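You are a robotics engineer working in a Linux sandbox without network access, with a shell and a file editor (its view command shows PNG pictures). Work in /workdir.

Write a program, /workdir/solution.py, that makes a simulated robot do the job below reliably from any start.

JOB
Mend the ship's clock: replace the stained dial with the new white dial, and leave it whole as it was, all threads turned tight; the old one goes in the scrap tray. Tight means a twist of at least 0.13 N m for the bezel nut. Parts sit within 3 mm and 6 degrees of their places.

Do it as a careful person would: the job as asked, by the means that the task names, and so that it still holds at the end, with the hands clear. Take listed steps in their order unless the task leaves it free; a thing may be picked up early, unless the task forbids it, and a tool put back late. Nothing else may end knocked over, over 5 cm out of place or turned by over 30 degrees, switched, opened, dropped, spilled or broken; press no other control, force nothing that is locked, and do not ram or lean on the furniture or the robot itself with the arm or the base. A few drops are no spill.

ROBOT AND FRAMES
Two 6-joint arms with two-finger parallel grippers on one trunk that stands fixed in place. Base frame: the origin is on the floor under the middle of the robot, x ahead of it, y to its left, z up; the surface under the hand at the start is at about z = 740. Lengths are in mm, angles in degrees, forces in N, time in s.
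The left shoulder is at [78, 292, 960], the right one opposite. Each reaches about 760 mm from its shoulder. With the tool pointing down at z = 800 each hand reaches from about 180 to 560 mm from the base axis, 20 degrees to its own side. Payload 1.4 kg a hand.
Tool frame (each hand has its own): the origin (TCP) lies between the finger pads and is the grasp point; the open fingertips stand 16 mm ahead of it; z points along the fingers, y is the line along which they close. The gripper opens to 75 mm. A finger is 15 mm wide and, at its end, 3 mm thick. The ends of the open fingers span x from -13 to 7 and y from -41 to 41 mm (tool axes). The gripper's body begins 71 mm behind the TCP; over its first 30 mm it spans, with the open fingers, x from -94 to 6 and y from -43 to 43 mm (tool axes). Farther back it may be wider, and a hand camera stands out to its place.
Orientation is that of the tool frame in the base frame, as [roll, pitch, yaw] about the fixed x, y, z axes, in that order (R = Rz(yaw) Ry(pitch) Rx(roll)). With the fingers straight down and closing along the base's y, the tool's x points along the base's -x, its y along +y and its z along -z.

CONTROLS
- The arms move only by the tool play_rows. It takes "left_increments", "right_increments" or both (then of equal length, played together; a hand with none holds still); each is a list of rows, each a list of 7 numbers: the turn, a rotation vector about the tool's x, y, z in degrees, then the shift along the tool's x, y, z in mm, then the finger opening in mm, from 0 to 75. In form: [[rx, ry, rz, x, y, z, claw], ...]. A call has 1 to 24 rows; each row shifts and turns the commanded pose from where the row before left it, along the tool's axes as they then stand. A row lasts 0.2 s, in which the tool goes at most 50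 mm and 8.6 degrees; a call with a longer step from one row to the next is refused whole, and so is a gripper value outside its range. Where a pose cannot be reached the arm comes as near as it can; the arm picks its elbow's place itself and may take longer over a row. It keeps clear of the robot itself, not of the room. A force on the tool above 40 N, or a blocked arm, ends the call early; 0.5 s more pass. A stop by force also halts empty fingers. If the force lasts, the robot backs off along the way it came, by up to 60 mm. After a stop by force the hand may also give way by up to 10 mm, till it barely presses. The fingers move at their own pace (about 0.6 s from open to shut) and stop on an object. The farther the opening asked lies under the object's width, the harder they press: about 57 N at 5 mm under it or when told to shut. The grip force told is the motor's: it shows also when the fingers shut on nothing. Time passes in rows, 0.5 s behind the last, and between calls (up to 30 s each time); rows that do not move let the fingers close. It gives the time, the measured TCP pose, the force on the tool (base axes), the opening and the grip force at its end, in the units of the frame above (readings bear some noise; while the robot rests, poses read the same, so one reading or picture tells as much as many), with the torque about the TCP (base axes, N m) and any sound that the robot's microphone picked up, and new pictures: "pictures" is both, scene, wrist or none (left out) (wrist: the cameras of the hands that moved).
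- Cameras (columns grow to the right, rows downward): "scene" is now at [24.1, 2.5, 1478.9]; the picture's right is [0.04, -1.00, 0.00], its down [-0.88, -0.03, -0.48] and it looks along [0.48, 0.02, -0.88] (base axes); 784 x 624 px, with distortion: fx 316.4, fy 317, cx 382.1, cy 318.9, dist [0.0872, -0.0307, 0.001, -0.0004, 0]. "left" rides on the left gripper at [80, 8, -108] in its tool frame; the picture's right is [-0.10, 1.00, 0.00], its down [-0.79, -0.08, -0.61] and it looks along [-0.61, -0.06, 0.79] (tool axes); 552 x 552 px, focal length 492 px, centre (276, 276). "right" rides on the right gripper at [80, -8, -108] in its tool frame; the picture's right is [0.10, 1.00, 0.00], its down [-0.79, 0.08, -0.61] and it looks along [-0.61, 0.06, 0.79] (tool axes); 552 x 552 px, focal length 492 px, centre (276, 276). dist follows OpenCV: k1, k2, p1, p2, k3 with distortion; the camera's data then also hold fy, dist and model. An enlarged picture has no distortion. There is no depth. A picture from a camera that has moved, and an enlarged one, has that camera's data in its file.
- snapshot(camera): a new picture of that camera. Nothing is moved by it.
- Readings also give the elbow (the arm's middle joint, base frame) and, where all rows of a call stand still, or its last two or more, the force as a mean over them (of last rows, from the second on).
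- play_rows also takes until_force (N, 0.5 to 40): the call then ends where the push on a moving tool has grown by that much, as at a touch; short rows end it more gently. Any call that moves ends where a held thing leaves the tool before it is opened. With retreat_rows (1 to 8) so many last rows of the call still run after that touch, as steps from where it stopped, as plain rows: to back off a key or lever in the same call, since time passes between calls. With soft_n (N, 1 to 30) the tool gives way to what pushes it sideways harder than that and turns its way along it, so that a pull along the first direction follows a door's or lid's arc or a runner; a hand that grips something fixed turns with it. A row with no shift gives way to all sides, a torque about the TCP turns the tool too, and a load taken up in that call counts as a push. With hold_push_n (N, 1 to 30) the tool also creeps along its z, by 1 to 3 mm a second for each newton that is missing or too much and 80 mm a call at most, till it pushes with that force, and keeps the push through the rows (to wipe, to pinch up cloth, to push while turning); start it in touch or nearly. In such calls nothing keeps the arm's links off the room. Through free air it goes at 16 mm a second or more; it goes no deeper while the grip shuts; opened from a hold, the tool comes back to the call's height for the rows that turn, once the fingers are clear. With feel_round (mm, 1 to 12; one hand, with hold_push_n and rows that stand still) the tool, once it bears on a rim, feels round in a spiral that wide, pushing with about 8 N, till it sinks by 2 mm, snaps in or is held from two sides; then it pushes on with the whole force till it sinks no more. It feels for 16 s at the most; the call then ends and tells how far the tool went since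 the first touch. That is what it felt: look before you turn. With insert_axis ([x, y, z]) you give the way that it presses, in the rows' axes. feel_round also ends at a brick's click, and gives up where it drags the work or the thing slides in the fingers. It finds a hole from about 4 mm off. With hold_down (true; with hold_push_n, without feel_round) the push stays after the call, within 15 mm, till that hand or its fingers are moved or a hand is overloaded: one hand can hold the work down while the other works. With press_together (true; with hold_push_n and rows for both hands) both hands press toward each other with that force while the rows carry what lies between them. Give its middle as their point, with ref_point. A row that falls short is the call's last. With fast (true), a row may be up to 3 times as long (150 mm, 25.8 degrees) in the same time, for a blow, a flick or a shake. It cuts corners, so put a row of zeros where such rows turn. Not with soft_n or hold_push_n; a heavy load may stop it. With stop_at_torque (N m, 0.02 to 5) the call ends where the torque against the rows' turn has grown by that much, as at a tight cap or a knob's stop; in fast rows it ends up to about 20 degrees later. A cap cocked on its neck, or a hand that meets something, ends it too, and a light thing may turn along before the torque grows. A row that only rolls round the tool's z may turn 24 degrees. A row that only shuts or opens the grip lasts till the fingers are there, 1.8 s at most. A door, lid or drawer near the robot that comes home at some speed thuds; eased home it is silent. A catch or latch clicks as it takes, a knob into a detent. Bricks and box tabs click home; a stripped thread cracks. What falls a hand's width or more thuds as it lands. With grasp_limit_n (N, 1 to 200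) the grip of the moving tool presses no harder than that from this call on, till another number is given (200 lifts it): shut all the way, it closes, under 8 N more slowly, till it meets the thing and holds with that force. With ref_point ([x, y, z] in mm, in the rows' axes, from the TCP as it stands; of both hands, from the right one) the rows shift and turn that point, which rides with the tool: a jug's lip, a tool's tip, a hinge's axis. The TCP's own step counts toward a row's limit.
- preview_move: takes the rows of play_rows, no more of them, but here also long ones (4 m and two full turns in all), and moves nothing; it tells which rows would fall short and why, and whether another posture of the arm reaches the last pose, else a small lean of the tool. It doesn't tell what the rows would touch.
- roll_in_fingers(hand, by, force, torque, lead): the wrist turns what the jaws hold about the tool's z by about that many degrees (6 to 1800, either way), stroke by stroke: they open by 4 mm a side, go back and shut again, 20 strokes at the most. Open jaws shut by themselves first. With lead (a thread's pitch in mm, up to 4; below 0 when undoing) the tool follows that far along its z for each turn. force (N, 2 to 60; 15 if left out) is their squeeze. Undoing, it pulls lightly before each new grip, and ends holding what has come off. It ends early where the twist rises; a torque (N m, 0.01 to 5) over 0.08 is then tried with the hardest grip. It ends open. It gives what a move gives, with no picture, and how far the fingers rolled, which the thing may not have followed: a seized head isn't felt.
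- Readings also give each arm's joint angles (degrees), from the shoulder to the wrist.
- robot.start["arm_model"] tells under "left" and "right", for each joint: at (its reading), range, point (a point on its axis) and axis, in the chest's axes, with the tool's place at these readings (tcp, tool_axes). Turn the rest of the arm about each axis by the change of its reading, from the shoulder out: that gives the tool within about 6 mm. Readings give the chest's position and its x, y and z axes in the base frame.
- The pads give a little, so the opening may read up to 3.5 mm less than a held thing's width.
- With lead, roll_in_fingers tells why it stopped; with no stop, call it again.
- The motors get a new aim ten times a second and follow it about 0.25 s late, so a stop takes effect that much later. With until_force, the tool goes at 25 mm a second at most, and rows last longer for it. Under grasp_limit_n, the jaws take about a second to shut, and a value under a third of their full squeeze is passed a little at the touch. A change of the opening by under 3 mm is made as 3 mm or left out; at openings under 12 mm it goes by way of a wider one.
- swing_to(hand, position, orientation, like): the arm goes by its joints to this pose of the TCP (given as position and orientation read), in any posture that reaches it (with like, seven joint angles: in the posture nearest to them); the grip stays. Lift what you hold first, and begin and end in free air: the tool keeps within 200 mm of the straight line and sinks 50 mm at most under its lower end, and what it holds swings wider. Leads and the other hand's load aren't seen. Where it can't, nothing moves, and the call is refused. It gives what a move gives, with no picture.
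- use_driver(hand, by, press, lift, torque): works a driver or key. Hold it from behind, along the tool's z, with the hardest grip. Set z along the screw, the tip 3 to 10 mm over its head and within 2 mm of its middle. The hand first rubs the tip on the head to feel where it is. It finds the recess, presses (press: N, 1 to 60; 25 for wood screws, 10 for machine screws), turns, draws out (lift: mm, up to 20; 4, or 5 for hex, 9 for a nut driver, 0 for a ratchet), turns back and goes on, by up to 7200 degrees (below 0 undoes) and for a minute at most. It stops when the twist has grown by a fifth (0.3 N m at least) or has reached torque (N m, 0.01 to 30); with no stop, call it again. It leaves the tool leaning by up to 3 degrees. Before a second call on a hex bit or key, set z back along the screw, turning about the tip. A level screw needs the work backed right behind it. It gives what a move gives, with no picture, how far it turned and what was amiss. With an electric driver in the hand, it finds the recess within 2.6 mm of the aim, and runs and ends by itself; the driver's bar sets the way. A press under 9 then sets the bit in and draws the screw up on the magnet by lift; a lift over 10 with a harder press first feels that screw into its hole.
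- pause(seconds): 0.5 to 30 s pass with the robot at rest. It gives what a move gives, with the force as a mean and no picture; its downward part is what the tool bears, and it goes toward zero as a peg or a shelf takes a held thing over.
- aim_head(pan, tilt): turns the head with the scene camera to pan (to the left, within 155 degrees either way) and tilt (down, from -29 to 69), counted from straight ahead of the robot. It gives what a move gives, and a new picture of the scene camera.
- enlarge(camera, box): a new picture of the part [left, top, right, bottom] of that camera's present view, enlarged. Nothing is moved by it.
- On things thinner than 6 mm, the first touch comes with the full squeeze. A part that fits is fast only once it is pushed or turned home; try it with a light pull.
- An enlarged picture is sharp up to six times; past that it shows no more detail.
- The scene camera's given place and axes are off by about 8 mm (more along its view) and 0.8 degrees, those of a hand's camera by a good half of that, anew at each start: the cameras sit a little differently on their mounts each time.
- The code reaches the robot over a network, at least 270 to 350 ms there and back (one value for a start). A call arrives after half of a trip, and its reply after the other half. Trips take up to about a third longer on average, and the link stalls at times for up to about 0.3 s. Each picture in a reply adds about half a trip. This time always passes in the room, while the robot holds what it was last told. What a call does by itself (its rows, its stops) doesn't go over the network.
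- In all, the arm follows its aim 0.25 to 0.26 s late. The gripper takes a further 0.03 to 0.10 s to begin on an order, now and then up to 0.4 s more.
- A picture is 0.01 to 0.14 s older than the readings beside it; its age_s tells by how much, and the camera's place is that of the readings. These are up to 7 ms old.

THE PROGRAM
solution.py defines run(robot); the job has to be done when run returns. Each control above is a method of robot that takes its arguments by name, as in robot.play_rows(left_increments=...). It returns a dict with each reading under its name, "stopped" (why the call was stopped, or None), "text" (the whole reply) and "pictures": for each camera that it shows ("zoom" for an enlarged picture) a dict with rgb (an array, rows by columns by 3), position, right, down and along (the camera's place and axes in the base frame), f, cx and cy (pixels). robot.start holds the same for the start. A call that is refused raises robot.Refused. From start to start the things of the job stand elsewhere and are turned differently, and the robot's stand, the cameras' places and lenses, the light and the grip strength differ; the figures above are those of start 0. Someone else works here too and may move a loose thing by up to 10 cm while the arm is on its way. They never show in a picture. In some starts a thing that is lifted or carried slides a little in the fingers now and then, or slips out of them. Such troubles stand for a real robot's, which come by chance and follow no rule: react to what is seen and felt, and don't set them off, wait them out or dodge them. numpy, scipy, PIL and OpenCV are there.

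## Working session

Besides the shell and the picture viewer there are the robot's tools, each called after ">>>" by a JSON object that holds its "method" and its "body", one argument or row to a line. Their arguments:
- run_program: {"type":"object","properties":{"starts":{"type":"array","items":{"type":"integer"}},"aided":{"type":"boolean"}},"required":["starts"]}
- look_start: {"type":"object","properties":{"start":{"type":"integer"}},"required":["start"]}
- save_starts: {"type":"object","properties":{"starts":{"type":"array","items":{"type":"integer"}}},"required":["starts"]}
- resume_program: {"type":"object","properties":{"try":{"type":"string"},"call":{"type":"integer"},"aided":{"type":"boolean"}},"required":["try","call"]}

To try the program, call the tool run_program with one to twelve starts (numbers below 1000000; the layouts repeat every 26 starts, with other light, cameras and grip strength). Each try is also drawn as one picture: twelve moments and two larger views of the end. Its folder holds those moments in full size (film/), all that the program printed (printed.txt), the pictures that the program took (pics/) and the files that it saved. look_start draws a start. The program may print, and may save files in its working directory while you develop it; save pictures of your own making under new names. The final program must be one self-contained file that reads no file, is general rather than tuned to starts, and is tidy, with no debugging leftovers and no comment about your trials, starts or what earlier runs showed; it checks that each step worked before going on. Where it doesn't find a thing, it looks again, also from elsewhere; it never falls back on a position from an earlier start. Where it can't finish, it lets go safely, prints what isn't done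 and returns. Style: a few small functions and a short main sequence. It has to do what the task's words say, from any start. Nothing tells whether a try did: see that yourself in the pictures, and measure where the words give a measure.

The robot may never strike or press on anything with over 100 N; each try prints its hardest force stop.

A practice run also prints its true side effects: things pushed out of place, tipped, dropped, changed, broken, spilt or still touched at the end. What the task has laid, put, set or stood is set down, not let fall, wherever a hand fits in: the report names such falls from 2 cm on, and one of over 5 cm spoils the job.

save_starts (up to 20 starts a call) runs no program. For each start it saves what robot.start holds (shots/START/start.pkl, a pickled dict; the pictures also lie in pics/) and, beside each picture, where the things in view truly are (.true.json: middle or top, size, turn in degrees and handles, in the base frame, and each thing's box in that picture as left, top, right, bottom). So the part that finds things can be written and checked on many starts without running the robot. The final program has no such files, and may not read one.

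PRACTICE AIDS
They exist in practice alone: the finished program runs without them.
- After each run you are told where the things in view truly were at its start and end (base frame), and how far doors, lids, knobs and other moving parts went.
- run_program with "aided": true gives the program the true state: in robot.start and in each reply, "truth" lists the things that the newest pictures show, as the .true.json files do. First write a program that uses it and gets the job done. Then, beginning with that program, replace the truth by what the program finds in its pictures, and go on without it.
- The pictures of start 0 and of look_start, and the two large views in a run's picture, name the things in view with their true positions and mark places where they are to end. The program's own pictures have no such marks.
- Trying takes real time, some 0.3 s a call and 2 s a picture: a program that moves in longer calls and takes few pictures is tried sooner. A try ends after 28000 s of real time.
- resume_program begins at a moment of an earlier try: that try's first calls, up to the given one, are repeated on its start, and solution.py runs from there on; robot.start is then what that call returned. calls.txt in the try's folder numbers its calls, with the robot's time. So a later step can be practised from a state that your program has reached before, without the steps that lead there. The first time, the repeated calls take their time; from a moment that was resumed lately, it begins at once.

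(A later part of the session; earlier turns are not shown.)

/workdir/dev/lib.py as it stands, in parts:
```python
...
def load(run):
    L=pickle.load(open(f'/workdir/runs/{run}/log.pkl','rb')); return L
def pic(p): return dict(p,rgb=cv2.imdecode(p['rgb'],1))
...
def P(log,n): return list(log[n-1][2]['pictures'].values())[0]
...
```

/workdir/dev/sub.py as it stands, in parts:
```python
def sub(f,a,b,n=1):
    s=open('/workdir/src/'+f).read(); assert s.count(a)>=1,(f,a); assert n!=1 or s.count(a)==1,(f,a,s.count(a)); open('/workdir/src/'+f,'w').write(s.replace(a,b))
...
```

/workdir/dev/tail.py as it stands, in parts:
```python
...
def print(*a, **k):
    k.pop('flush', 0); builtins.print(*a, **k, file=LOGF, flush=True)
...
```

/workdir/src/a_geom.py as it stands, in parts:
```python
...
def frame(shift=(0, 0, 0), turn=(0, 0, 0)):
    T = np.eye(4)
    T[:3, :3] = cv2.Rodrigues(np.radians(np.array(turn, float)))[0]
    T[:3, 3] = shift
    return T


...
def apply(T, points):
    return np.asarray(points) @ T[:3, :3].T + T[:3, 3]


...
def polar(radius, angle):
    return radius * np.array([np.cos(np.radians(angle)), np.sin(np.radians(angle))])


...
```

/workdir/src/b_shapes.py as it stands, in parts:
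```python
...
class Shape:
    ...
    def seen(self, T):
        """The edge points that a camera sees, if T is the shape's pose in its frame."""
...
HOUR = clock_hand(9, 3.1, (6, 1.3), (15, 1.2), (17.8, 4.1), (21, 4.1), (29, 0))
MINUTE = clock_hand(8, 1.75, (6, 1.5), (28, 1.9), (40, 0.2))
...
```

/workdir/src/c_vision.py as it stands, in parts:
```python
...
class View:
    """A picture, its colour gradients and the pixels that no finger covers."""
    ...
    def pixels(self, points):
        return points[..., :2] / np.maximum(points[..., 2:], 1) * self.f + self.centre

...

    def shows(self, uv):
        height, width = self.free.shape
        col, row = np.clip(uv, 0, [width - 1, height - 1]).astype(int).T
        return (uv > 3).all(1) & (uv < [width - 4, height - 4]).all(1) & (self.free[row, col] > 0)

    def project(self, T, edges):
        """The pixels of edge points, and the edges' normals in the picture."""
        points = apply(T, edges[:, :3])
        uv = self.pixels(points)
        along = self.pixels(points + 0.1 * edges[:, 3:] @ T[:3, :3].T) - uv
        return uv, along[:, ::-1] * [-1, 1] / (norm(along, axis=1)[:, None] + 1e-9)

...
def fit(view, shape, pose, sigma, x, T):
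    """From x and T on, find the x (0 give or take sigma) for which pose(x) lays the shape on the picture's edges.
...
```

```bash
cd /workdir && cat dev/x0.py dev/x2.py dev/x3.py dev/x4.py build.sh dev/refit.py dev/sub.py; ls runs | tail -20; nproc
```

```text
def begin(robot):
    left, right = Arm(robot, 'left'), Arm(robot, 'right')
    T = robot.start['truth']
    c = np.mean([x['centre'] for x in T if x['name'] == 'bezel nut'], 0)
    clock = flat(c[0], c[1], TABLE, T[0]['yaw'])
    right.move(tips_at((280, -330, 960), 0))
    whole = CASE + BEZEL.raised(44) + DIAL.raised(44)
    for k in range(3): whole = whole + on_post(NUT, k, 76)
    a = bearing(c[:2]-left.base)
    left.move(tips_at((*(c[:2]-polar(70, a)), TABLE+150), a))
    v = left.look(); free = v.free.copy(); left.find_mount(v)
    v = left.look()
    clock = left.sight(v, whole, clock, (1, .5), 2, 35, [(0,0,0,0,0,0,i,j,k) for i in (-3,0,3) for j in (-3,0,3) for k in (-3,3)], 4)
    left.move(tips_at((*(c[:2]-polar(35, a)), TABLE+110), a))
    clock = left.sight(left.look(), whole, clock)
    say(left.offset, unframe(clock))
    return left, right, clock, whole, a

LAY = {(380, 77): 0, (487, 65): 1, (390, 77): 2, (390, 44): 3, (324, -9): 4, (368, -29): 5, (273, 100): 6, (362, -40): 7, (373, 98): 8, (407, 48): 9, (367, 73): 10, (319, 55): 11, (440, 74): 12, (452, 47): 13, (269, 45): 14, (321, 9): 15, (494, 72): 16, (489, 79): 17, (434, 115): 18, (399, 22): 19, (435, 73): 20, (452, 8): 21, (370, 48): 22, (353, 31): 23, (351, 113): 24, (381, -36): 25}
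def layout(robot):
    c = robot.start['truth'][0]['centre']; return LAY[min(LAY, key=lambda k: abs(k[0]-c[0])+abs(k[1]-c[1]))]
def tr(*n): say(REC.true(*n))
def rel(part):
    return unframe(inv(B.clock @ up(part.out) @ part.home) @ part.arm.pose() @ part.held)
def trace(cls, *names):
    for name in names:
        def wrapf(f, name=name):
            def g(self, *a, **k):
                r = f(self, *a, **k)
                part = next((x for x in a if isinstance(x, Part)), getattr(self, 'nut', None))
                arm = next((x for x in a if isinstance(x, Arm)), None) or getattr(self, 'arm', None) or (part and part.arm)
                tag = name + ' ' + (part.name if part else '') + (' -> %s' % (unframe(r) if isinstance(r, np.ndarray) else r,) if name in ('gauge', 'visit', 'tighten', 'comes_off', 'lower', 'touch_down') else '')
                if part and part.arm: tag += ' rel%s h=%.1f' % (rel(part), B.height(part))
                st(arm, tag) if arm else say(tag)
                return r
            return g
        setattr(cls, name, wrapf(getattr(cls, name)))
trace(Bench, 'take', 'lift', 'release', 'hover', 'lower', 'press', 'gauge', 'visit', 'guide', 'drag')
trace(Thread, 'approach', 'comes_off', 'tighten')
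_play = Arm.play
def play(self, **k):
    import sys
    n = len(self.rows); ok = _play(self, **k); f = sys._getframe(2); caller = f.f_code.co_name
    if caller in ('lift', 'press'): p = next(p for p in B.parts if p.arm is self); say('  %s rows %d' % (caller, n), rel(p), 'h=%.1f' % B.height(p), 'F', self.reply[self.side+'_force'])
    elif caller == 'touch_down': st(self, '  touch')
    elif k.get('stop_at_torque') or k.get('fast'): say('  stroke', ok, apply(self.pose(), (0, 0, TIP))-(0, 0, TABLE), '%.0f' % heading_of(self.pose()), self.width, self.reply['stopped'] or '')
    return ok
Arm.play = play
def state(b):
    return dict(parts=[(p.pose, p.out) for p in (*b.parts, b.tray)], b={k: getattr(b, k) for k in ('clock', 'correction', 'clutter')},
                arms=[{k: v for k, v in vars(a).items() if k not in ('robot', 'lens', 'reply')} for a in b.arms], berth=b.berth and b.berth[2],
                table={k: v for k, v in vars(b.table).items() if k != 'view'})
_attempt = attempt; STEP = 0; STATES = {}
def attempt(b, step, part):
    global STEP
    STATES[REC.n] = (STEP, state(b)); pickle.dump(STATES, open('states.pkl', 'wb'))
    say('STEP', STEP, step.__name__, part.name); _attempt(b, step, part); STEP += 1
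    say('DONE', [x for x in REC.true(part.name, 'case')], unframe(b.pose(part)))
def setup(robot):
    global B, STEP
    if 'RESUME' in globals():
        run_, n = RESUME; now = robot.start; robot.start = pickle.load(open('/workdir/runs/%s/log.pkl' % run_, 'rb'))[0]
        b = B = Bench(robot); SS = pickle.load(open('/workdir/runs/%s/states.pkl' % run_, 'rb')); k = max(x for x in SS if x <= n); STEP, S = SS[k]
        for p, (p.pose, p.out) in zip((*b.parts, b.tray), S['parts']): pass
        vars(b).update(S['b']); b.berth = (0, 0, S['berth']) if S['berth'] is not None else None
        for a, d in zip(b.arms, S['arms']):
            vars(a).update(d)
            if k != n: a.note(now); a.aim = a.read
        b.table = Survey.__new__(Survey); vars(b.table).update(S['table'])
    else:
        b = B = Bench(robot); look_round(b); say('begun', unframe(b.clock), [a.offset for a in b.arms]); tr('case', 'white')
    return b
def main(robot):
    b = setup(robot)
    try:
        for step, part in job(b)[STEP:]: attempt(b, step, part)
        say('ALL DONE'); builtins.print('ALL DONE')
    except Trouble as e: say('GAVE UP', e); builtins.print('GAVE UP', e); b.let_go()
    b.retire()
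_seek = Bench.seek
def seek(b, part):
    try: _seek(b, part)
    finally:
        T = b.pose(part); say('SEEK', part.name, T[:3, 3], 'yaw %.0f tilt %.0f' % (yaw_of(T), tilt_of(T)), 'home' if part.pose is None else 'ASTRAY' if part.astray else '', REC.true(part.name))
Bench.seek = seek
def recover(b, part):
    for count in range(3):
        try:
            b.let_go(); b.seek(part); set_right(b, part); say('RECOVERED', REC.true(part.name)); return True
        except (Trouble, b.robot.Refused) as e: print('recover:', e)
    say('NOT RECOVERED'); return False
def drop(b, part, rng, radius, lean):
    """let a held part fall while the hand moves"""
    arm = part.arm; c = b.clock[:2, 3]; way = rng.uniform(0, 360)
    xy = c + polar(radius, bearing(arm.base - c) + rng.uniform(-70, 70) + (180 if radius < 40 and rng.random() < .5 else 0))
    head = arm.outward(xy); off = apply(tips_at((0, 0, 0), head, lean) @ part.held, (0, 0, 0))[:2]
    arm.travel(tips_at((*(xy - off - polar(25, way)), SAFE), head, lean))
    arm.toward(tips_at((*(xy - off - polar(12, way)), SAFE), head, lean), 12); arm.claw = part.opening
    arm.toward(tips_at((*(xy - off + polar(25, way)), SAFE), head, lean), 12); arm.wait(4); arm.play()
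    part.pose, part.arm = arm.pose() @ part.held, None
    say('DROPPED', part.name, xy, lean)
    return recover(b, part)
def main(robot):
    b = setup(robot); k = layout(robot); rng = np.random.default_rng(k)
    try:
        for step, part in job(b)[:4]: attempt(b, step, part)
        for part in (b.minute, b.hour):
            for radius, lean in ((rng.uniform(15, 45), 0), (rng.uniform(50, 65), 0), (rng.uniform(110, 130), 35))[::1 if part is b.minute else 2]:
                STATES[REC.n] = (STEP, state(b)); pickle.dump(STATES, open('states.pkl', 'wb'))
                try: b.carry(part, b.spots(part))
                except Trouble as e: print('carry:', e); recover(b, part); continue
                if not drop(b, part, rng, radius, lean): break
        for part in (b.old, b.bezel, b.old, b.bezel):
            STATES[REC.n] = (STEP, state(b)); pickle.dump(STATES, open('states.pkl', 'wb'))
            b.carry(part, b.spots(part))
            if not drop(b, part, rng, rng.uniform(10, 60), 0): break
    except Trouble as e: say('GAVE UP', e); b.let_go()
    b.retire()
#!/bin/bash
cat src/[a-y]_*.py dev/tail.py "$@" > solution.py
# refit: helpers to redo a fit on a logged picture
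exec(open('dev/lib.py').read())
def view_of(L,n):
    st,log,F=L; v=View(pic(P(log,n))); f=[f for f in F if f['n']==n][-1]; v.free=cv2.imdecode(f['free'],0); return v,f
def refind(L,n,shape,variants,tries=3,sigma=None,span=None):
    v,f=view_of(L,n); T0=f['T0']
    pose=lambda x: T0@flat(*x[1:4],x[0])@frame(turn=(*x[4:],0))
    return locate(v,shape,pose,f['sigma'] if sigma is None else sigma,span or f['span'],variants,tries)

def bench_at(run,L,n):
    st,log,F=L; S=pickle.load(open(f'runs/{run}/states.pkl','rb')); k=max(x for x in S if x<n); S=S[k][1]
    b=Bench(R0(st))
    for p,(p.pose,p.out) in zip((*b.parts,b.tray),S['parts']): pass
    vars(b).update(S['b'])
    for a,d in zip(b.arms,S['arms']):
        vars(a).update(d)
        for name,kw,r in log[k:n]:
            if a.side+'_increments' in kw: a.note(r)
    return b
def sub(f,a,b,n=1):
    s=open('/workdir/src/'+f).read(); assert s.count(a)>=1,(f,a); assert n!=1 or s.count(a)==1,(f,a,s.count(a)); open('/workdir/src/'+f,'w').write(s.replace(a,b))
def redef(f,name,new):
    """replace a whole def (method or function)"""
    import re
    s=open('/workdir/src/'+f).read(); m=list(re.finditer(r'^( *)def %s\('%name,s,re.M)); assert len(m)==1,(name,len(m)); m=m[0]
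    e=re.compile(r'\n\n+(?= {0,%d}\S)'%len(m.group(1))).search(s,m.end()); end=e.start()+1 if e else len(s.rstrip('\n'))+1
    open('/workdir/src/'+f,'w').write(s[:m.start()]+new.lstrip('\n')+s[end:])
019_start0
019_start11
019_start3
020_start0
020_start11
020_start16
020_start3
020_start6
020_start8
021_start1
021_start17
021_start3
021_start4
021_start6
021_start8
022_start3
023_start3
024_start0
024_start11
024_start20
2
```

```bash
cd /workdir && for r in 024_start0 024_start11 024_start20; do echo == $r; grep -nE "DROPPED|RECOVERED|^[a-z_]+: |GAVE|left the tool" runs/$r/log.txt | cut -c1-170 | head -40; done; cat dev/tail.py | head -60; cat ov.py
```

```text
== 024_start0
114:[128 376s 1326r] DROPPED minute hand [342.73  70.08] 0
144:[155 423s 1482r] RECOVERED [('minute hand', [326, 271, 744], -28, 0)]
152:[167 447s 1547r] DROPPED minute hand [322.26  78.38] 0
169:recover: the minute hand is not in its place
194:[188 481s 1640r] RECOVERED [('minute hand', [342, 74, 795], -62, 16)]
195:carry: no grip serves for the minute hand
211:recover: the minute hand is out of reach
263:recover: the minute hand is out of reach
288:recover: the minute hand is out of reach
289:[224 551s 1831r] NOT RECOVERED
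299:[237 583s 1924r] DROPPED hour hand [406.32  83.27] 0
423:recover: the hour hand does not stand upright
550:recover: the hour hand does not stand upright
676:recover: the hour hand does not stand upright
677:[534 1072s 3371r] NOT RECOVERED
685:[546 1099s 3449r] DROPPED stained dial [333.41  62.36] 0
771:recover: the stained dial is lost
857:recover: the stained dial is lost
917:recover: no grip serves for the stained dial
918:[692 1514s 4459r] NOT RECOVERED
== 024_start11
114:[128 371s 1325r] DROPPED minute hand [322.96  69.01] 0
175:[179 454s 1577r] RECOVERED [('minute hand', [338, 63, 789], -66, 0)]
180:carry: the fingers have missed the minute hand
205:[208 501s 1723r] RECOVERED [('minute hand', [338, 62, 789], -67, 0)]
210:carry: the fingers have missed the minute hand
217:[222 524s 1793r] RECOVERED [('minute hand', [338, 62, 789], -67, 0)]
218:carry: no grip serves for the hour hand
226:[228 531s 1816r] RECOVERED [('hour hand', [315, 63, 792], -63, 0)]
227:carry: no grip serves for the hour hand
235:[234 539s 1836r] RECOVERED [('hour hand', [315, 63, 792], -63, 0)]
250:[251 592s 2092r] GAVE UP the stained dial does not come up
== 024_start20
63:unscrew: the bezel nut is not in the fingers
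64:   [66 play_rows] stopped in row 1 (left hand): the held thing left the tool; the commanded pose is now the measured one
74:   [80 play_rows] stopped in row 10 (left hand): the held thing left the tool; the commanded pose is now the measured one
75:[80 241s 797r]   stroke False [408.91 129.94  87.3 ] 23 0.0 stopped in row 10 (left hand): the held thing left the tool; the commanded pose is now the measured one
76:unscrew: stopped in row 10 (left hand): the held thing left the tool; the commanded pose is now the measured one
145:[165 452s 1581r] DROPPED minute hand [449.41  53.37] 0
198:recover: the minute hand is not in its place
215:recover: the minute hand is not in its place
242:[240 576s 1942r] RECOVERED [('minute hand', [449, 48, 794], -52, 13)]
247:carry: the fingers have missed the minute hand
274:[271 628s 2087r] RECOVERED [('minute hand', [449, 48, 794], -52, 13)]
279:carry: the fingers have missed the minute hand
388:recover: the minute hand is not in its place
405:recover: the minute hand is not in its place
441:recover: the minute hand is not in its place
442:[404 854s 2683r] NOT RECOVERED
456:[420 893s 2829r] DROPPED hour hand [449.11  67.65] 0
585:recover: the hour hand does not stand upright
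713:recover: the hour hand does not stand upright
841:recover: the hour hand does not stand upright
842:[727 1386s 4022r] NOT RECOVERED
851:[739 1412s 4123r] DROPPED stained dial [432.52  97.27] 0
883:[771 1473s 4309r] RECOVERED [('stained dial', [284, 139, 745], -63, 0)]
885:[774 1481s 4326r] GAVE UP the bezel is not in its place

# ======== dev harness
import pickle, time, os
np.set_printoptions(precision=2, suppress=True, linewidth=170)
FITS = []
import builtins
LOGF = open('log.txt', 'w')
def print(*a, **k):
    k.pop('flush', 0); builtins.print(*a, **k, file=LOGF, flush=True)
class Rec:
    def __init__(s, robot, replay=None, upto=0):
        s.robot = robot; s.log = []; s.Refused = robot.Refused; s.old = []; s.n = 0
        s.start = robot.start
        if replay:
            s.start, old = pickle.load(open('/workdir/runs/%s/log.pkl' % replay, 'rb'))[:2]
            s.old = old[:upto]
        s.truth = s.start.get('truth'); s.t = 0
    def __getattr__(s, name):
        def f(**k):
            s.n += 1
            if s.n <= len(s.old):
                n0, k0, r0 = s.old[s.n-1]
                assert n0 == name, (s.n, n0, name)
                s.log.append((n0, k0, r0)); r = dict(r0)
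                r['pictures'] = {c: dict(p, rgb=cv2.imdecode(p['rgb'], 1)) for c, p in r0['pictures'].items()}
                if s.n == len(s.old): print('---- live from here')
            else:
                try: r = getattr(s.robot, name)(**k); r0 = dict(r)
                except s.Refused as e: print('   [%d REFUSED] %s' % (s.n, e)); s.n -= 1; raise
                r0['pictures'] = {c: dict(p, rgb=cv2.imencode('.png', p['rgb'])[1]) for c, p in r['pictures'].items()}
                s.log.append((name, k, r0))
            s.truth = r.get('truth', s.truth); s.t = r.get('time_s', s.t)
            extra = [l for l in r['text'].split('\n') if not l.startswith(('time_s', 'left_', 'right_', 'chest', 'head', 'left joints', 'right joints')) and 'times; it has' not in l and l.strip() and l != 'taken']
            if extra: print('   [%d %s]' % (s.n, name), ' | '.join(extra)[:400])
            return r
        return f
    def save(s):
        pickle.dump((s.start, s.log, FITS), open('log.pkl', 'wb'))
    def true(s, *names):
        return [(x['name'], [int(v) for v in x['centre']], int(x['yaw']), x['tilt']) for x in (s.truth or []) if 'centre' in x and any(n in x['name'] for n in names)]
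REC = None
_locate = locate
def locate(view, shape, pose, sigma, span, *a, **k):
    q, x = _locate(view, shape, pose, sigma, span, *a, **k)
    T = pose(x); E = shape.seen(T); uv = view.project(T, E)[0]
    FITS.append(dict(n=REC.n, q=q, x=x, T=T, T0=pose(0*x), uv=uv.astype(np.float32), ok=view.shows(uv), free=cv2.imencode('.png', view.free)[1], sigma=sigma, span=span))
    print('      fit@%d q=%.2f n=%d' % (REC.n, q, view.shows(uv).sum()), x)
    return q, x
T00 = time.time()
def say(*a): print('[%d %.0fs %.0fr]' % (REC.n, REC.t, time.time()-T00), *a, flush=True)
def st(arm, tag=''):
    P = arm.pose(); r = arm.reply; h = arm.side
    say(tag, 'tip', apply(P, (0, 0, TIP)) - (0, 0, TABLE), 'head %.1f' % heading_of(P), 'z', np.degrees(P[:2, 2]), 'aim-read', arm.aim[:3, 3]-arm.read[:3, 3], 'F', r.get(h+'_mean force', r[h+'_force']), 'T', r[h+'_wrist_torque'], 'w', arm.width, r[h+'_grip_force'])
def run(robot):
    global REC
    REC = Rec(robot, *globals().get('REPLAY', ()))
    import traceback
    try: main(REC)
    except Exception:
        print(traceback.format_exc()); builtins.print(traceback.format_exc()[-300:])
import sys,pickle,cv2,numpy as np
# ov.py run cols size n1 n2 ... : pictures of calls (with fit overlays); 'a-b' ranges; prefix r = raw
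st,log,F=pickle.load(open(f'runs/{sys.argv[1]}/log.pkl','rb')); cols,sz=int(sys.argv[2]),int(sys.argv[3]); ims=[]
for a in sys.argv[4:]:
    raw=a[0]=='r'; a=a.lstrip('r'); ns=range(int(a.split('-')[0]),int(a.split('-')[-1])+1)
    for n in ns:
        if n>len(log): continue
        for c,p in log[n-1][2]['pictures'].items():
            im=cv2.imdecode(p['rgb'],1)[...,::-1].copy(); k=sz/max(im.shape[:2]); im=cv2.resize(im,None,fx=k,fy=k,interpolation=cv2.INTER_AREA if k<1 else cv2.INTER_CUBIC); t=str(n)
            for j,f in enumerate([f for f in F if f['n']==n and not raw]):
                t+=' q%.2f'%f['q']
                for u,o in zip((f['uv']+.5)*k-.5,f['ok']):
                    if abs(u).max()<3000: cv2.circle(im,tuple(int(x*16) for x in u),14 if o else 8,[(255,0,255),(0,0,255),(255,255,0)][j%3] if o else (128,128,128),-1,cv2.LINE_AA,4)
            c=np.zeros((sz,sz,3),np.uint8); c[:im.shape[0],:im.shape[1]]=im; cv2.putText(c,t,(5,18),0,.55,(0,0,255),2); ims.append(c)
cols=min(cols,len(ims))
while len(ims)%cols: ims.append(ims[0]*0)
cv2.imwrite('tmp/a.png',np.vstack([np.hstack(ims[i:i+cols]) for i in range(0,len(ims),cols)]))
```

```bash
cd /workdir && python - <<'E'
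import pickle
for r,rs in (('024_start0',[(128,140),(167,190),(237,250),(546,570)]),('024_start11',[(128,180)]),('024_start20',[(165,180),(420,435),(739,775)])):
    st,log,F=pickle.load(open(f'runs/{r}/log.pkl','rb'))
    for a,b in rs:
        print(r,[(n,list(log[n-1][2]['pictures'])[0][0]) for n in range(a,min(b,len(log))) if log[n-1][2]['pictures']])
E
sed -n 55,80p runs/024_start20/log.txt | cut -c1-220; sed -n 851,890p runs/024_start20/log.txt | cut -c1-200
```

```text
024_start0 [(130, 'l'), (131, 'l'), (133, 'l'), (134, 'z'), (136, 'z'), (138, 'z')]
024_start0 [(169, 'l'), (170, 'l'), (172, 'l'), (173, 'z'), (175, 'z'), (177, 'z'), (180, 'l'), (181, 'l'), (183, 'l'), (184, 'z'), (186, 'z'), (188, 'z')]
024_start0 [(239, 'l'), (240, 'l'), (242, 'l'), (243, 'z'), (245, 'z'), (247, 'z')]
024_start0 [(548, 'l'), (549, 'l'), (551, 'l'), (552, 'z'), (554, 'z'), (556, 'z'), (558, 'z'), (560, 'z'), (562, 'z'), (564, 'z'), (566, 'z'), (568, 'z')]
024_start11 [(130, 'l'), (131, 'l'), (133, 'l'), (134, 'z'), (136, 'z'), (138, 'z'), (145, 'l'), (146, 'l'), (148, 'l'), (149, 'z'), (151, 'z'), (153, 'z'), (160, 'l'), (161, 'l'), (163, 'l'), (164, 'z'), (166, 'z'), (168, 'z'), (175, 'l'), (176, 'l'), (178, 'l'), (179, 'z')]
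024_start20 [(167, 'l'), (168, 'l'), (170, 'l'), (171, 'z'), (173, 'z'), (175, 'z')]
024_start20 [(422, 'l'), (423, 'l'), (425, 'l'), (426, 'z'), (428, 'z'), (430, 'z')]
024_start20 [(741, 'l'), (742, 'l'), (744, 'z'), (746, 'l'), (747, 'l'), (749, 'l'), (750, 'z'), (752, 'z'), (754, 'z'), (756, 'z'), (758, 'z'), (764, 'z'), (766, 'z'), (771, 'z'), (774, 'z')]
      fit@60 q=0.89 n=906 [ 0.03  0.03 -0.    0.06 -0.04  0.07  0.02  0.09 -0.05]
[61 204s 701r]   stroke True [394.77 128.39  86.54] -139 29.8 
[62 207s 716r]   stroke True [391.82 127.47  85.54] 84 18.2 
[63 209s 721r] comes_off bezel nut -> True rel[ 0.54  0.67 10.97 -0.09 -0.04  0.3 ] h=11.0 tip [392.61 127.83  96.51] head 84.5 z [-0.58  0.09] aim-read [ 0.33 -0.26  3.49] F [0.6, -0.4, -0.7] T [-0.04, -0.02, 0.01] w 18
[64 211s 727r]   lift rows 5 [-0.37  0.81 30.54 -0.07  0.5   0.29] h=30.5 F [0.6, -0.3, -1.1]
[64 211s 727r] lift bezel nut rel[-0.37  0.81 30.54 -0.07  0.5   0.29] h=30.5 tip [391.89 128.34 116.09] head 84.5 z [-1.05  0.35] aim-read [ 0.13 -1.27  2.44] F [0.6, -0.3, -1.1] T [-0.01, -0.03, -0.03] w 19.4 0.1
      fit@65 q=0.10 n=90 [ 0.    3.5   3.17  0.01 -0.51  0.5 ]
      fit@65 q=0.22 n=118 [  0.    -2.57 -10.85  -4.09  15.19  -8.44]
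unscrew: the bezel nut is not in the fingers
   [66 play_rows] stopped in row 1 (left hand): the held thing left the tool; the commanded pose is now the measured one
      fit@69 q=0.99 n=108 [-0.89 -0.99  2.27 -0.04  0.01 -0.1 ]
      fit@70 q=0.84 n=1188 [-0.08 -0.14  0.03  0.03  0.12 -0.15 -0.12 -0.39  0.07]
      fit@72 q=0.86 n=1193 [ 0.03 -0.02 -0.02 -0.12  0.02 -0.02  0.03 -0.03 -0.05]
      fit@73 q=0.72 n=122 [-0.01 -0.24  0.41  5.56  0.29 -0.59]
[73 224s 760r] gauge bezel nut -> [-0.4   0.26  5.56  0.52 -0.4  -0.01] tip [392.49 127.82 137.59] head -31.8 z [ 3.61 -2.39] aim-read [0.72 0.62 2.36] F [2.99, -1.74, -0.28] T [0.04, 0.01, 0.01] w 75.0 0.0
[73 224s 760r] SEEK bezel nut [393.48 128.51 821.  ] yaw -26 tilt 0 home [('bezel nut', [459, 196, 746], 157, 0), ('bezel nut', [393, 127, 827], -95, 0), ('bezel nut', [402, 5, 822], -26, 0)]
      fit@75 q=0.89 n=1088 [-0.1   0.03  0.05  0.2  -0.12  0.03  0.1   0.17  0.16]
      fit@77 q=0.89 n=989 [ 0.02  0.04 -0.01  0.03 -0.07  0.08  0.01  0.15 -0.04]
[79 238s 785r] approach bezel nut tip [394.12 127.87  87.94] head -139.4 z [0.03 0.07] aim-read [-1.3  -0.12 -1.79] F [0.2, 0.0, 0.1] T [0.04, 0.04, -0.02] w 30.5 0.1
   [80 play_rows] stopped in row 10 (left hand): the held thing left the tool; the commanded pose is now the measured one
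[80 241s 797r]   stroke False [408.91 129.94  87.3 ] 23 0.0 stopped in row 10 (left hand): the held thing left the tool; the commanded pose is now the measured one
unscrew: stopped in row 10 (left hand): the held thing left the tool; the commanded pose is now the measured one
      fit@83 q=0.98 n=108 [-0.83 -0.98  2.09 -0.01  0.06 -0.11]
      fit@84 q=0.86 n=1175 [ 0.73 -0.52 -0.08 -0.11  0.36 -0.38  0.09 -0.22 -0.26]
      fit@86 q=0.88 n=1174 [ 0.03 -0.01 -0.01 -0.05 -0.01 -0.04  0.   -0.03 -0.05]
      fit@87 q=0.78 n=123 [-0.01 -0.42  0.42  5.87 -0.3  -0.01]
[739 1412s 4123r] DROPPED stained dial [432.52  97.27] 0
      fit@741 q=0.97 n=108 [-0.82 -0.77  2.46  0.    0.08 -0.09]
      fit@742 q=0.60 n=734 [ 1.05  0.25 -0.27 -0.36 -0.03  0.31 -0.04 -0.64 -0.39]
      fit@744 q=0.76 n=808 [-0.33 -5.06 -0.01]
      fit@744 q=0.76 n=808 [-0. -0. -0.]
      fit@746 q=0.97 n=108 [-0.58 -1.08  2.51 -0.    0.06 -0.12]
      fit@747 q=0.65 n=738 [ 0.31  3.26 -0.21  0.16 -0.15  0.51 -0.01  0.05 -0.16]
      fit@749 q=0.62 n=593 [ 0.02 -0.01 -0.01 -0.01  0.08 -0.04 -0.14 -0.11 -0.04]
      fit@749 q=0.62 n=594 [ 0.13 -0.03 -0.3  -0.02  0.08 -0.02 -0.16 -0.18  0.01]
      fit@750 q=0.29 n=245 [-0.   -1.36  1.11 -6.31  0.06 -0.47]
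[750 1427s 4154r] gauge stained dial -> None tip [429.36  78.09 138.48] head -31.5 z [ 3.76 -2.86] aim-read [ 0.5  -4.89  0.99] F [-4.04, 2.42, -1.06] T [-0.02, -0.04, -0.02] w 74.6 0.0
      fit@752 q=0.31 n=275 [ -0.02  -7.79 -45.79   5.43   0.08  -0.04]
      fit@752 q=0.48 n=263 [  0.   -22.2  -19.75  -1.68 -17.32 -42.09]
      fit@752 q=0.54 n=262 [-2.3  -0.53  1.44  1.81 -0.54 -1.16]
[752 1430s 4165r] visit stained dial -> False
      fit@754 q=0.37 n=275 [-0.02 21.81 15.37  4.36 -0.12  0.53]
      fit@754 q=0.55 n=268 [ -0.     5.39  20.19  -1.75 -19.23  -4.17]
      fit@754 q=0.91 n=269 [-0.03 -4.07  0.52  6.18  1.54  2.85]
[754 1437s 4182r] visit stained dial -> True
[754 1437s 4182r] SEEK stained dial [430.27  93.56 794.43] yaw -47 tilt 18 ASTRAY [('stained dial', [427, 98, 800], -44, 17)]
      fit@756 q=0.89 n=251 [ 0.01 -1.71  0.81 -0.33  0.59  0.35]
      fit@758 q=0.70 n=204 [ 0.    0.49  0.35  0.28 -0.08 -0.06]
[761 1452s 4214r] take stained dial rel[ -9.68  19.27  10.48 -12.99 -11.43 -21.62] h=21.7 tip [443.77 137.76  45.26] head -19.3 z [  1.1  -18.08] aim-read [ 1.69 -4.82 -0.65] F [-0.56, -0.07, -0.06] T
[762 1454s 4224r]   lift rows 6 [-11.98  20.27  25.5  -13.25 -10.68 -21.41] h=36.1 F [1.5, -1.3, -1.7]
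[763 1459s 4248r]   lift rows 20 [-14.    21.4   43.25 -13.38 -10.35 -21.67] h=53.7 F [0.6, 0.5, -1.2]
[763 1459s 4248r] lift stained dial rel[-14.    21.4   43.25 -13.38 -10.35 -21.67] h=53.7 tip [440.85 141.61  78.02] head -19.2 z [  0.03 -17.75] aim-read [ 2.17 -4.69  4.2 ] F [0.6, 0.5, -1.2] T [-0.
      fit@764 q=0.85 n=147 [ 0.    1.49  0.04  0.43 -0.54 -0.05]
      fit@766 q=0.81 n=131 [-0.   -0.83  0.6   0.12  1.34  2.76]
[769 1470s 4303r] release stained dial
      fit@771 q=0.94 n=275 [-0.01  0.61 -0.78  0.7  -0.18 -0.03]
[771 1473s 4309r] visit stained dial -> True
[771 1473s 4309r] SEEK stained dial [286.21 136.68 740.7 ] yaw -66 tilt 0  [('stained dial', [284, 139, 745], -63, 0)]
[771 1473s 4309r] RECOVERED [('stained dial', [284, 139, 745], -63, 0)]
      fit@774 q=0.47 n=256 [-0.28  3.7  12.92  9.37  0.93 -0.75]
[774 1481s 4326r] GAVE UP the bezel is not in its place
[776 1488s 4344r] end
```

```bash
cd /workdir && python ov.py 024_start0 3 420 r136 r175 r245 r554 r556 r168-170 r551 && cp tmp/a.png tmp/a0.png && python ov.py 024_start11 3 420 r133 r136 r178 && cp tmp/a.png tmp/a1.png && python ov.py 024_start20 3 420 r173 r428 r752 r754 774 r774 && cp tmp/a.png tmp/a2.png
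```

```text
(no output)
```

View /workdir/tmp/a0.png

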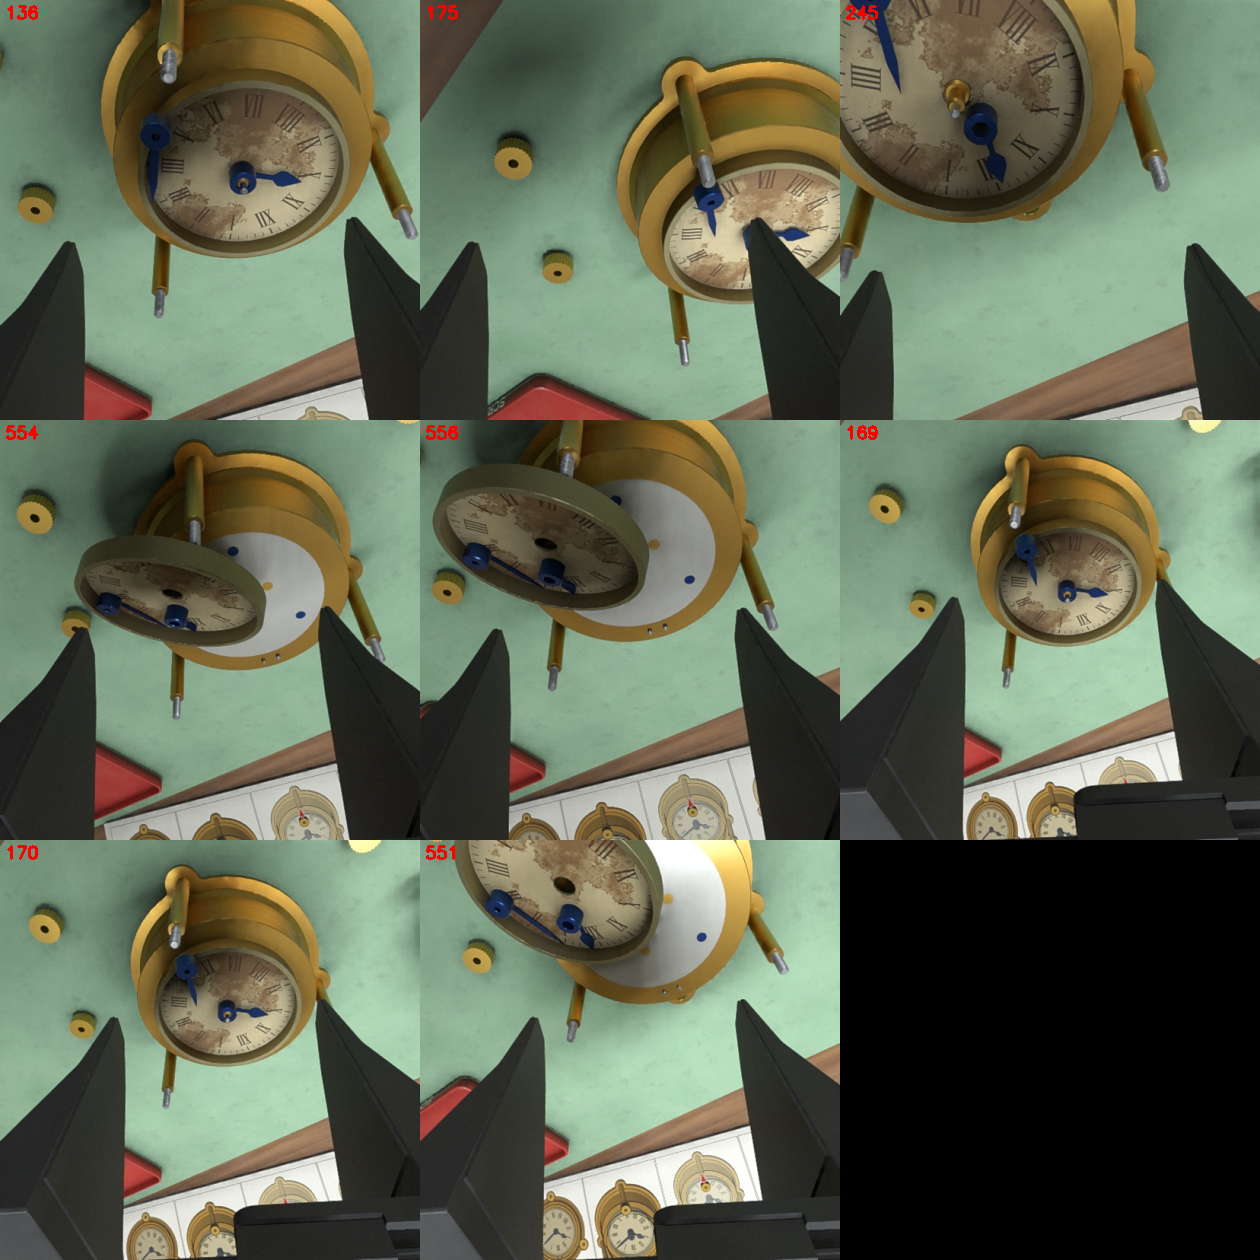

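View /workdir/tmp/a1.png

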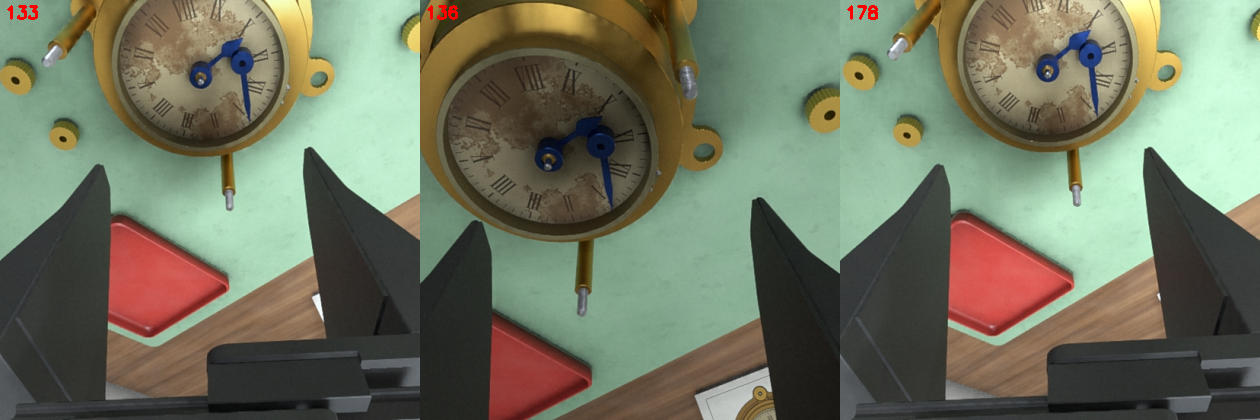

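View /workdir/tmp/a2.png

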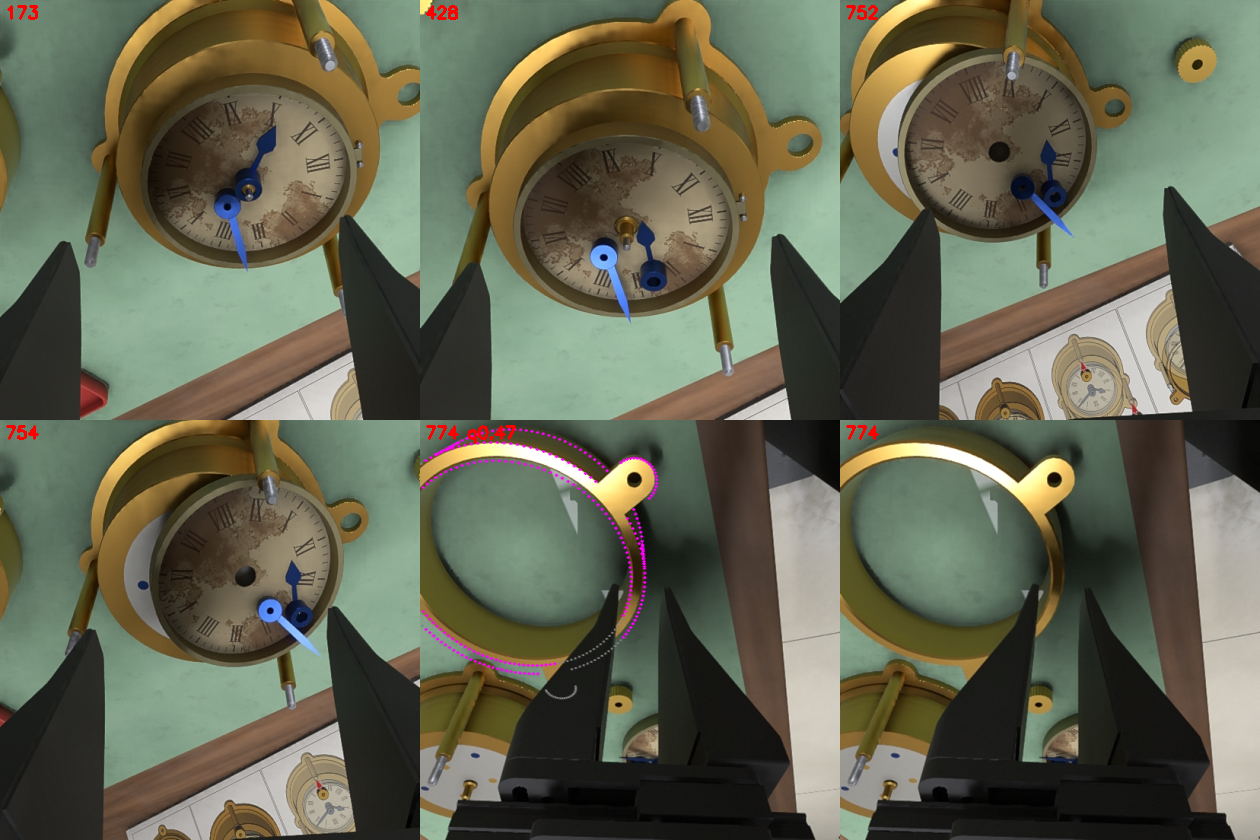

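```bash
cd /workdir && cat dev/lib.py; cat > dev/blue.py <<'E'
exec(open('dev/refit.py').read())
import glob
for run in sorted(glob.glob('runs/02[0134]_start*')):
    try: st,log,F=pickle.load(open(run+'/log.pkl','rb'))
    except Exception as e: print(run,'none'); continue
    out=[]
    for f in F:
        if f['q']<0.7 or len(f['x'])!=6 or f['span']>25: continue
        p=P(log,f['n'])
        for nm,sh in (('h',HOUR),('m',MINUTE)):
            if len(sh.seen(f['T']))==len(f['uv']):
                v=View(pic(p))
                if abs(v.project(f['T'],sh.seen(f['T']))[0]-f['uv']).max()>.1: continue
                v.free=cv2.imdecode(f['free'],0)
                pts=np.array([(x,0,1.2) for x in range(9,25,2)]+[(*polar(4.8,a),8.5) for a in range(0,360,45)])
                uv=v.pixels(apply(f['T'],pts)); ok=v.shows(uv); c=v.colour[uv[ok,1].round().astype(int),uv[ok,0].round().astype(int),2]
                if ok.sum()>4: out.append((np.percentile(c,75),np.percentile(v.colour[...,2],12),np.median(v.colour[...,2]),f['n']))
    if out:
        o=np.array(out); k=o[:,0].argmax(); print(run[5:],len(o),'hand p75: med %.2f worst %.2f @%d'%(np.median(o[:,0]),o[k,0],o[k,3]),'| pic p12 min %.2f med %.2f'%(o[:,1].min(),np.median(o[:,1])))
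E
python dev/blue.py
```

```text
import glob,pickle,sys
exec(''.join(open(f).read() for f in sorted(glob.glob('/workdir/src/[a-y]_*.py'))))
np.set_printoptions(precision=2, suppress=True, linewidth=190)
def load(run):
    L=pickle.load(open(f'/workdir/runs/{run}/log.pkl','rb')); return L
def pic(p): return dict(p,rgb=cv2.imdecode(p['rgb'],1))
class R0:
    def __init__(s,st): s.start=st
def rect(p,T,z,c=(0,0),half=50,px=800,grid=10):
    v=View(pic(p)); s=(np.arange(px)+.5)/px*2*half-half; X,Y=np.meshgrid(c[0]+s,c[1]-s)
    uv=v.pixels(apply(T,np.dstack([X,Y,0*X+z]))).astype(np.float32); im=cv2.remap(v.rgb,uv,None,cv2.INTER_CUBIC)[...,::-1].copy()
    for g in np.arange(-200,200,grid):
        a=int((g-c[0]+half)/2/half*px); b=int((c[1]-g+half)/2/half*px)
        for h in np.arange(-200,200,grid):
            b2=int((c[1]-h+half)/2/half*px)
            if 0<=a<px and 0<=b2<px: cv2.drawMarker(im,(a,b2),(0,0,255),0,7)
        if 0<=a<px: cv2.putText(im,'%g'%g,(a,12),0,.4,(0,0,255))
        if 0<=b<px: cv2.putText(im,'%g'%g,(0,b),0,.4,(0,0,255))
    return im
def P(log,n): return list(log[n-1][2]['pictures'].values())[0]
def FT(F,n): return [f for f in F if f['n']==n][-1]['T']
020_start0 21 hand p75: med -0.83 worst -0.44 @225 | pic p12 min -0.00 med 0.02Traceback (most recent call last):
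  File "/workdir/dev/blue.py", line 9, in <module>
    p=P(log,f['n'])
  File "<string>", line 20, in P
IndexError: list index out of range
```

```bash
cd /workdir && sed -i "s/        p=P(log,f\['n'\])/        if not log[f['n']-1][2]['pictures']: continue\n        p=P(log,f['n'])/" dev/blue.py && python dev/blue.py
```

```text
020_start0 21 hand p75: med -0.83 worst -0.44 @225 | pic p12 min -0.00 med 0.02Traceback (most recent call last):
  File "/workdir/dev/blue.py", line 9, in <module>
    if not log[f['n']-1][2]['pictures']: continue
           ~~~^^^^^^^^^^
IndexError: list index out of range
```

```bash
cd /workdir && sed -i "s/        if not log\[f\['n'\]-1\]\[2\]\['pictures'\]: continue/        if not 0<f['n']<=len(log) or not log[f['n']-1][2]['pictures']: continue/" dev/blue.py && python dev/blue.py
```

```text
020_start0 21 hand p75: med -0.83 worst -0.44 @225 | pic p12 min -0.00 med 0.02
020_start11 22 hand p75: med -0.98 worst -0.75 @306 | pic p12 min -0.05 med -0.03
020_start16 27 hand p75: med -0.84 worst -0.59 @300 | pic p12 min 0.07 med 0.09
020_start3 28 hand p75: med -0.85 worst -0.62 @331 | pic p12 min 0.03 med 0.06
020_start6 24 hand p75: med -0.77 worst -0.63 @271 | pic p12 min -0.01 med 0.06
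020_start8 16 hand p75: med -0.88 worst -0.73 @128 | pic p12 min 0.00 med 0.04
021_start1 51 hand p75: med -0.91 worst -0.82 @142 | pic p12 min 0.06 med 0.06
021_start17 37 hand p75: med -0.89 worst -0.62 @365 | pic p12 min 0.07 med 0.08
021_start4 29 hand p75: med -0.76 worst -0.17 @271 | pic p12 min 0.15 med 0.16
021_start6 28 hand p75: med -0.59 worst -0.33 @275 | pic p12 min -0.02 med 0.04
021_start8 28 hand p75: med -0.85 worst -0.54 @275 | pic p12 min -0.04 med -0.03
024_start0 19 hand p75: med -0.98 worst -0.56 @235 | pic p12 min 0.03 med 0.09
024_start11 7 hand p75: med -1.04 worst -0.81 @126 | pic p12 min -0.01 med 0.02
024_start20 22 hand p75: med -1.09 worst -0.27 @258 | pic p12 min 0.03 med 0.08
```

```bash
cd /workdir && cp -r src src_024 && python - <<'E'
exec(open('dev/sub.py').read())
sub('c_vision.py',"""    def shows(self, uv):""","""    def keep_blue(self):
        \"\"\"Drop the edges that border on nothing blue.\"\"\"
        blue = cv2.dilate((self.colour[..., 2] < -0.25).astype(np.uint8), np.ones((11, 11)))[..., None]
        self.gx, self.gy = self.gx * blue, self.gy * blue

    def shows(self, uv):""")
E
cat > dev/blue2.py <<'E'
exec(open('dev/refit.py').read())
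import glob
for run in sorted(glob.glob('runs/02[0134]_start*')):
    try: L=st,log,F=pickle.load(open(run+'/log.pkl','rb'))
    except Exception as e: print(run,'none'); continue
    out=[]
    for f in F:
        if f['q']<0.5 or len(f['x'])!=6 or f['span']>25 or not 0<f['n']<=len(log) or not log[f['n']-1][2]['pictures']: continue
        p=P(log,f['n'])
        for nm,sh in (('h',HOUR),('m',MINUTE)):
            if len(sh.seen(f['T']))==len(f['uv']):
                v=View(pic(p))
                if abs(v.project(f['T'],sh.seen(f['T']))[0]-f['uv']).max()>.1: continue
                v.free=cv2.imdecode(f['free'],0); T=f['T']
                g=lambda: fit(v,sh,lambda x:T@frame(x[:3],x[3:]),[1,1,1,1,1,3],np.zeros(6),T)[0].mean()
                a=g(); v.keep_blue(); b=g()
                if b<a-.04: out.append('%s%d(s%d) %.2f>%.2f'%(nm,f['n'],f['span'],a,b))
    print(run[5:],out)
E
python dev/blue2.py
```

```text
020_start0 []
020_start11 []
020_start16 []
020_start3 []
020_start6 ['h276(s6) 0.66>0.58', 'h286(s4) 0.68>0.63']
020_start8 ['h157(s4) 0.86>0.81', 'h168(s6) 0.57>0.49']
021_start1 []
021_start17 ['h253(s6) 0.83>0.75', 'h307(s6) 0.70>0.65']
021_start3 []
021_start4 []
021_start6 []
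021_start8 []
023_start3 []
024_start0 ['m173(s4) 0.50>0.39', 'm184(s4) 0.50>0.34', 'm194(s4) 0.52>0.37', 'm220(s4) 0.50>0.35', 'h262(s10) 0.88>0.82', 'h277(s10) 0.64>0.60', 'h322(s10) 0.88>0.82', 'h360(s10) 0.84>0.78', 'h375(s10) 0.71>0.66', 'h390(s10) 0.88>0.83', 'h406(s10) 0.83>0.77', 'h422(s10) 0.89>0.83', 'h475(s10) 0.88>0.83', 'h490(s10) 0.77>0.72', 'h505(s10) 0.82>0.78', 'h521(s10) 0.88>0.83']
024_start11 ['m134(s4) 0.53>0.35', 'm149(s4) 0.54>0.37', 'm164(s4) 0.53>0.40', 'm179(s4) 0.57>0.38', 'm193(s4) 0.53>0.37', 'm208(s4) 0.56>0.39', 'm222(s4) 0.58>0.37', 'h228(s4) 0.82>0.78']
024_start20 ['m171(s4) 0.51>0.37', 'm186(s4) 0.51>0.40', 'm205(s10) 0.53>0.39', 'm212(s4) 0.53>0.39', 'm223(s4) 0.55>0.43', 'm240(s4) 0.55>0.41', 'm254(s4) 0.51>0.39', 'm258(s10) 0.76>0.68', 'm271(s4) 0.54>0.42', 'm285(s4) 0.53>0.39', 'm316(s4) 0.54>0.39', 'm332(s4) 0.55>0.38', 'm347(s4) 0.52>0.40', 'm362(s4) 0.54>0.40', 'm373(s4) 0.52>0.38', 'm384(s4) 0.53>0.39', 'm400(s4) 0.56>0.40', 'h682(s10) 0.88>0.83', 'h698(s10) 0.86>0.82', 'h714(s10) 0.87>0.83']
```

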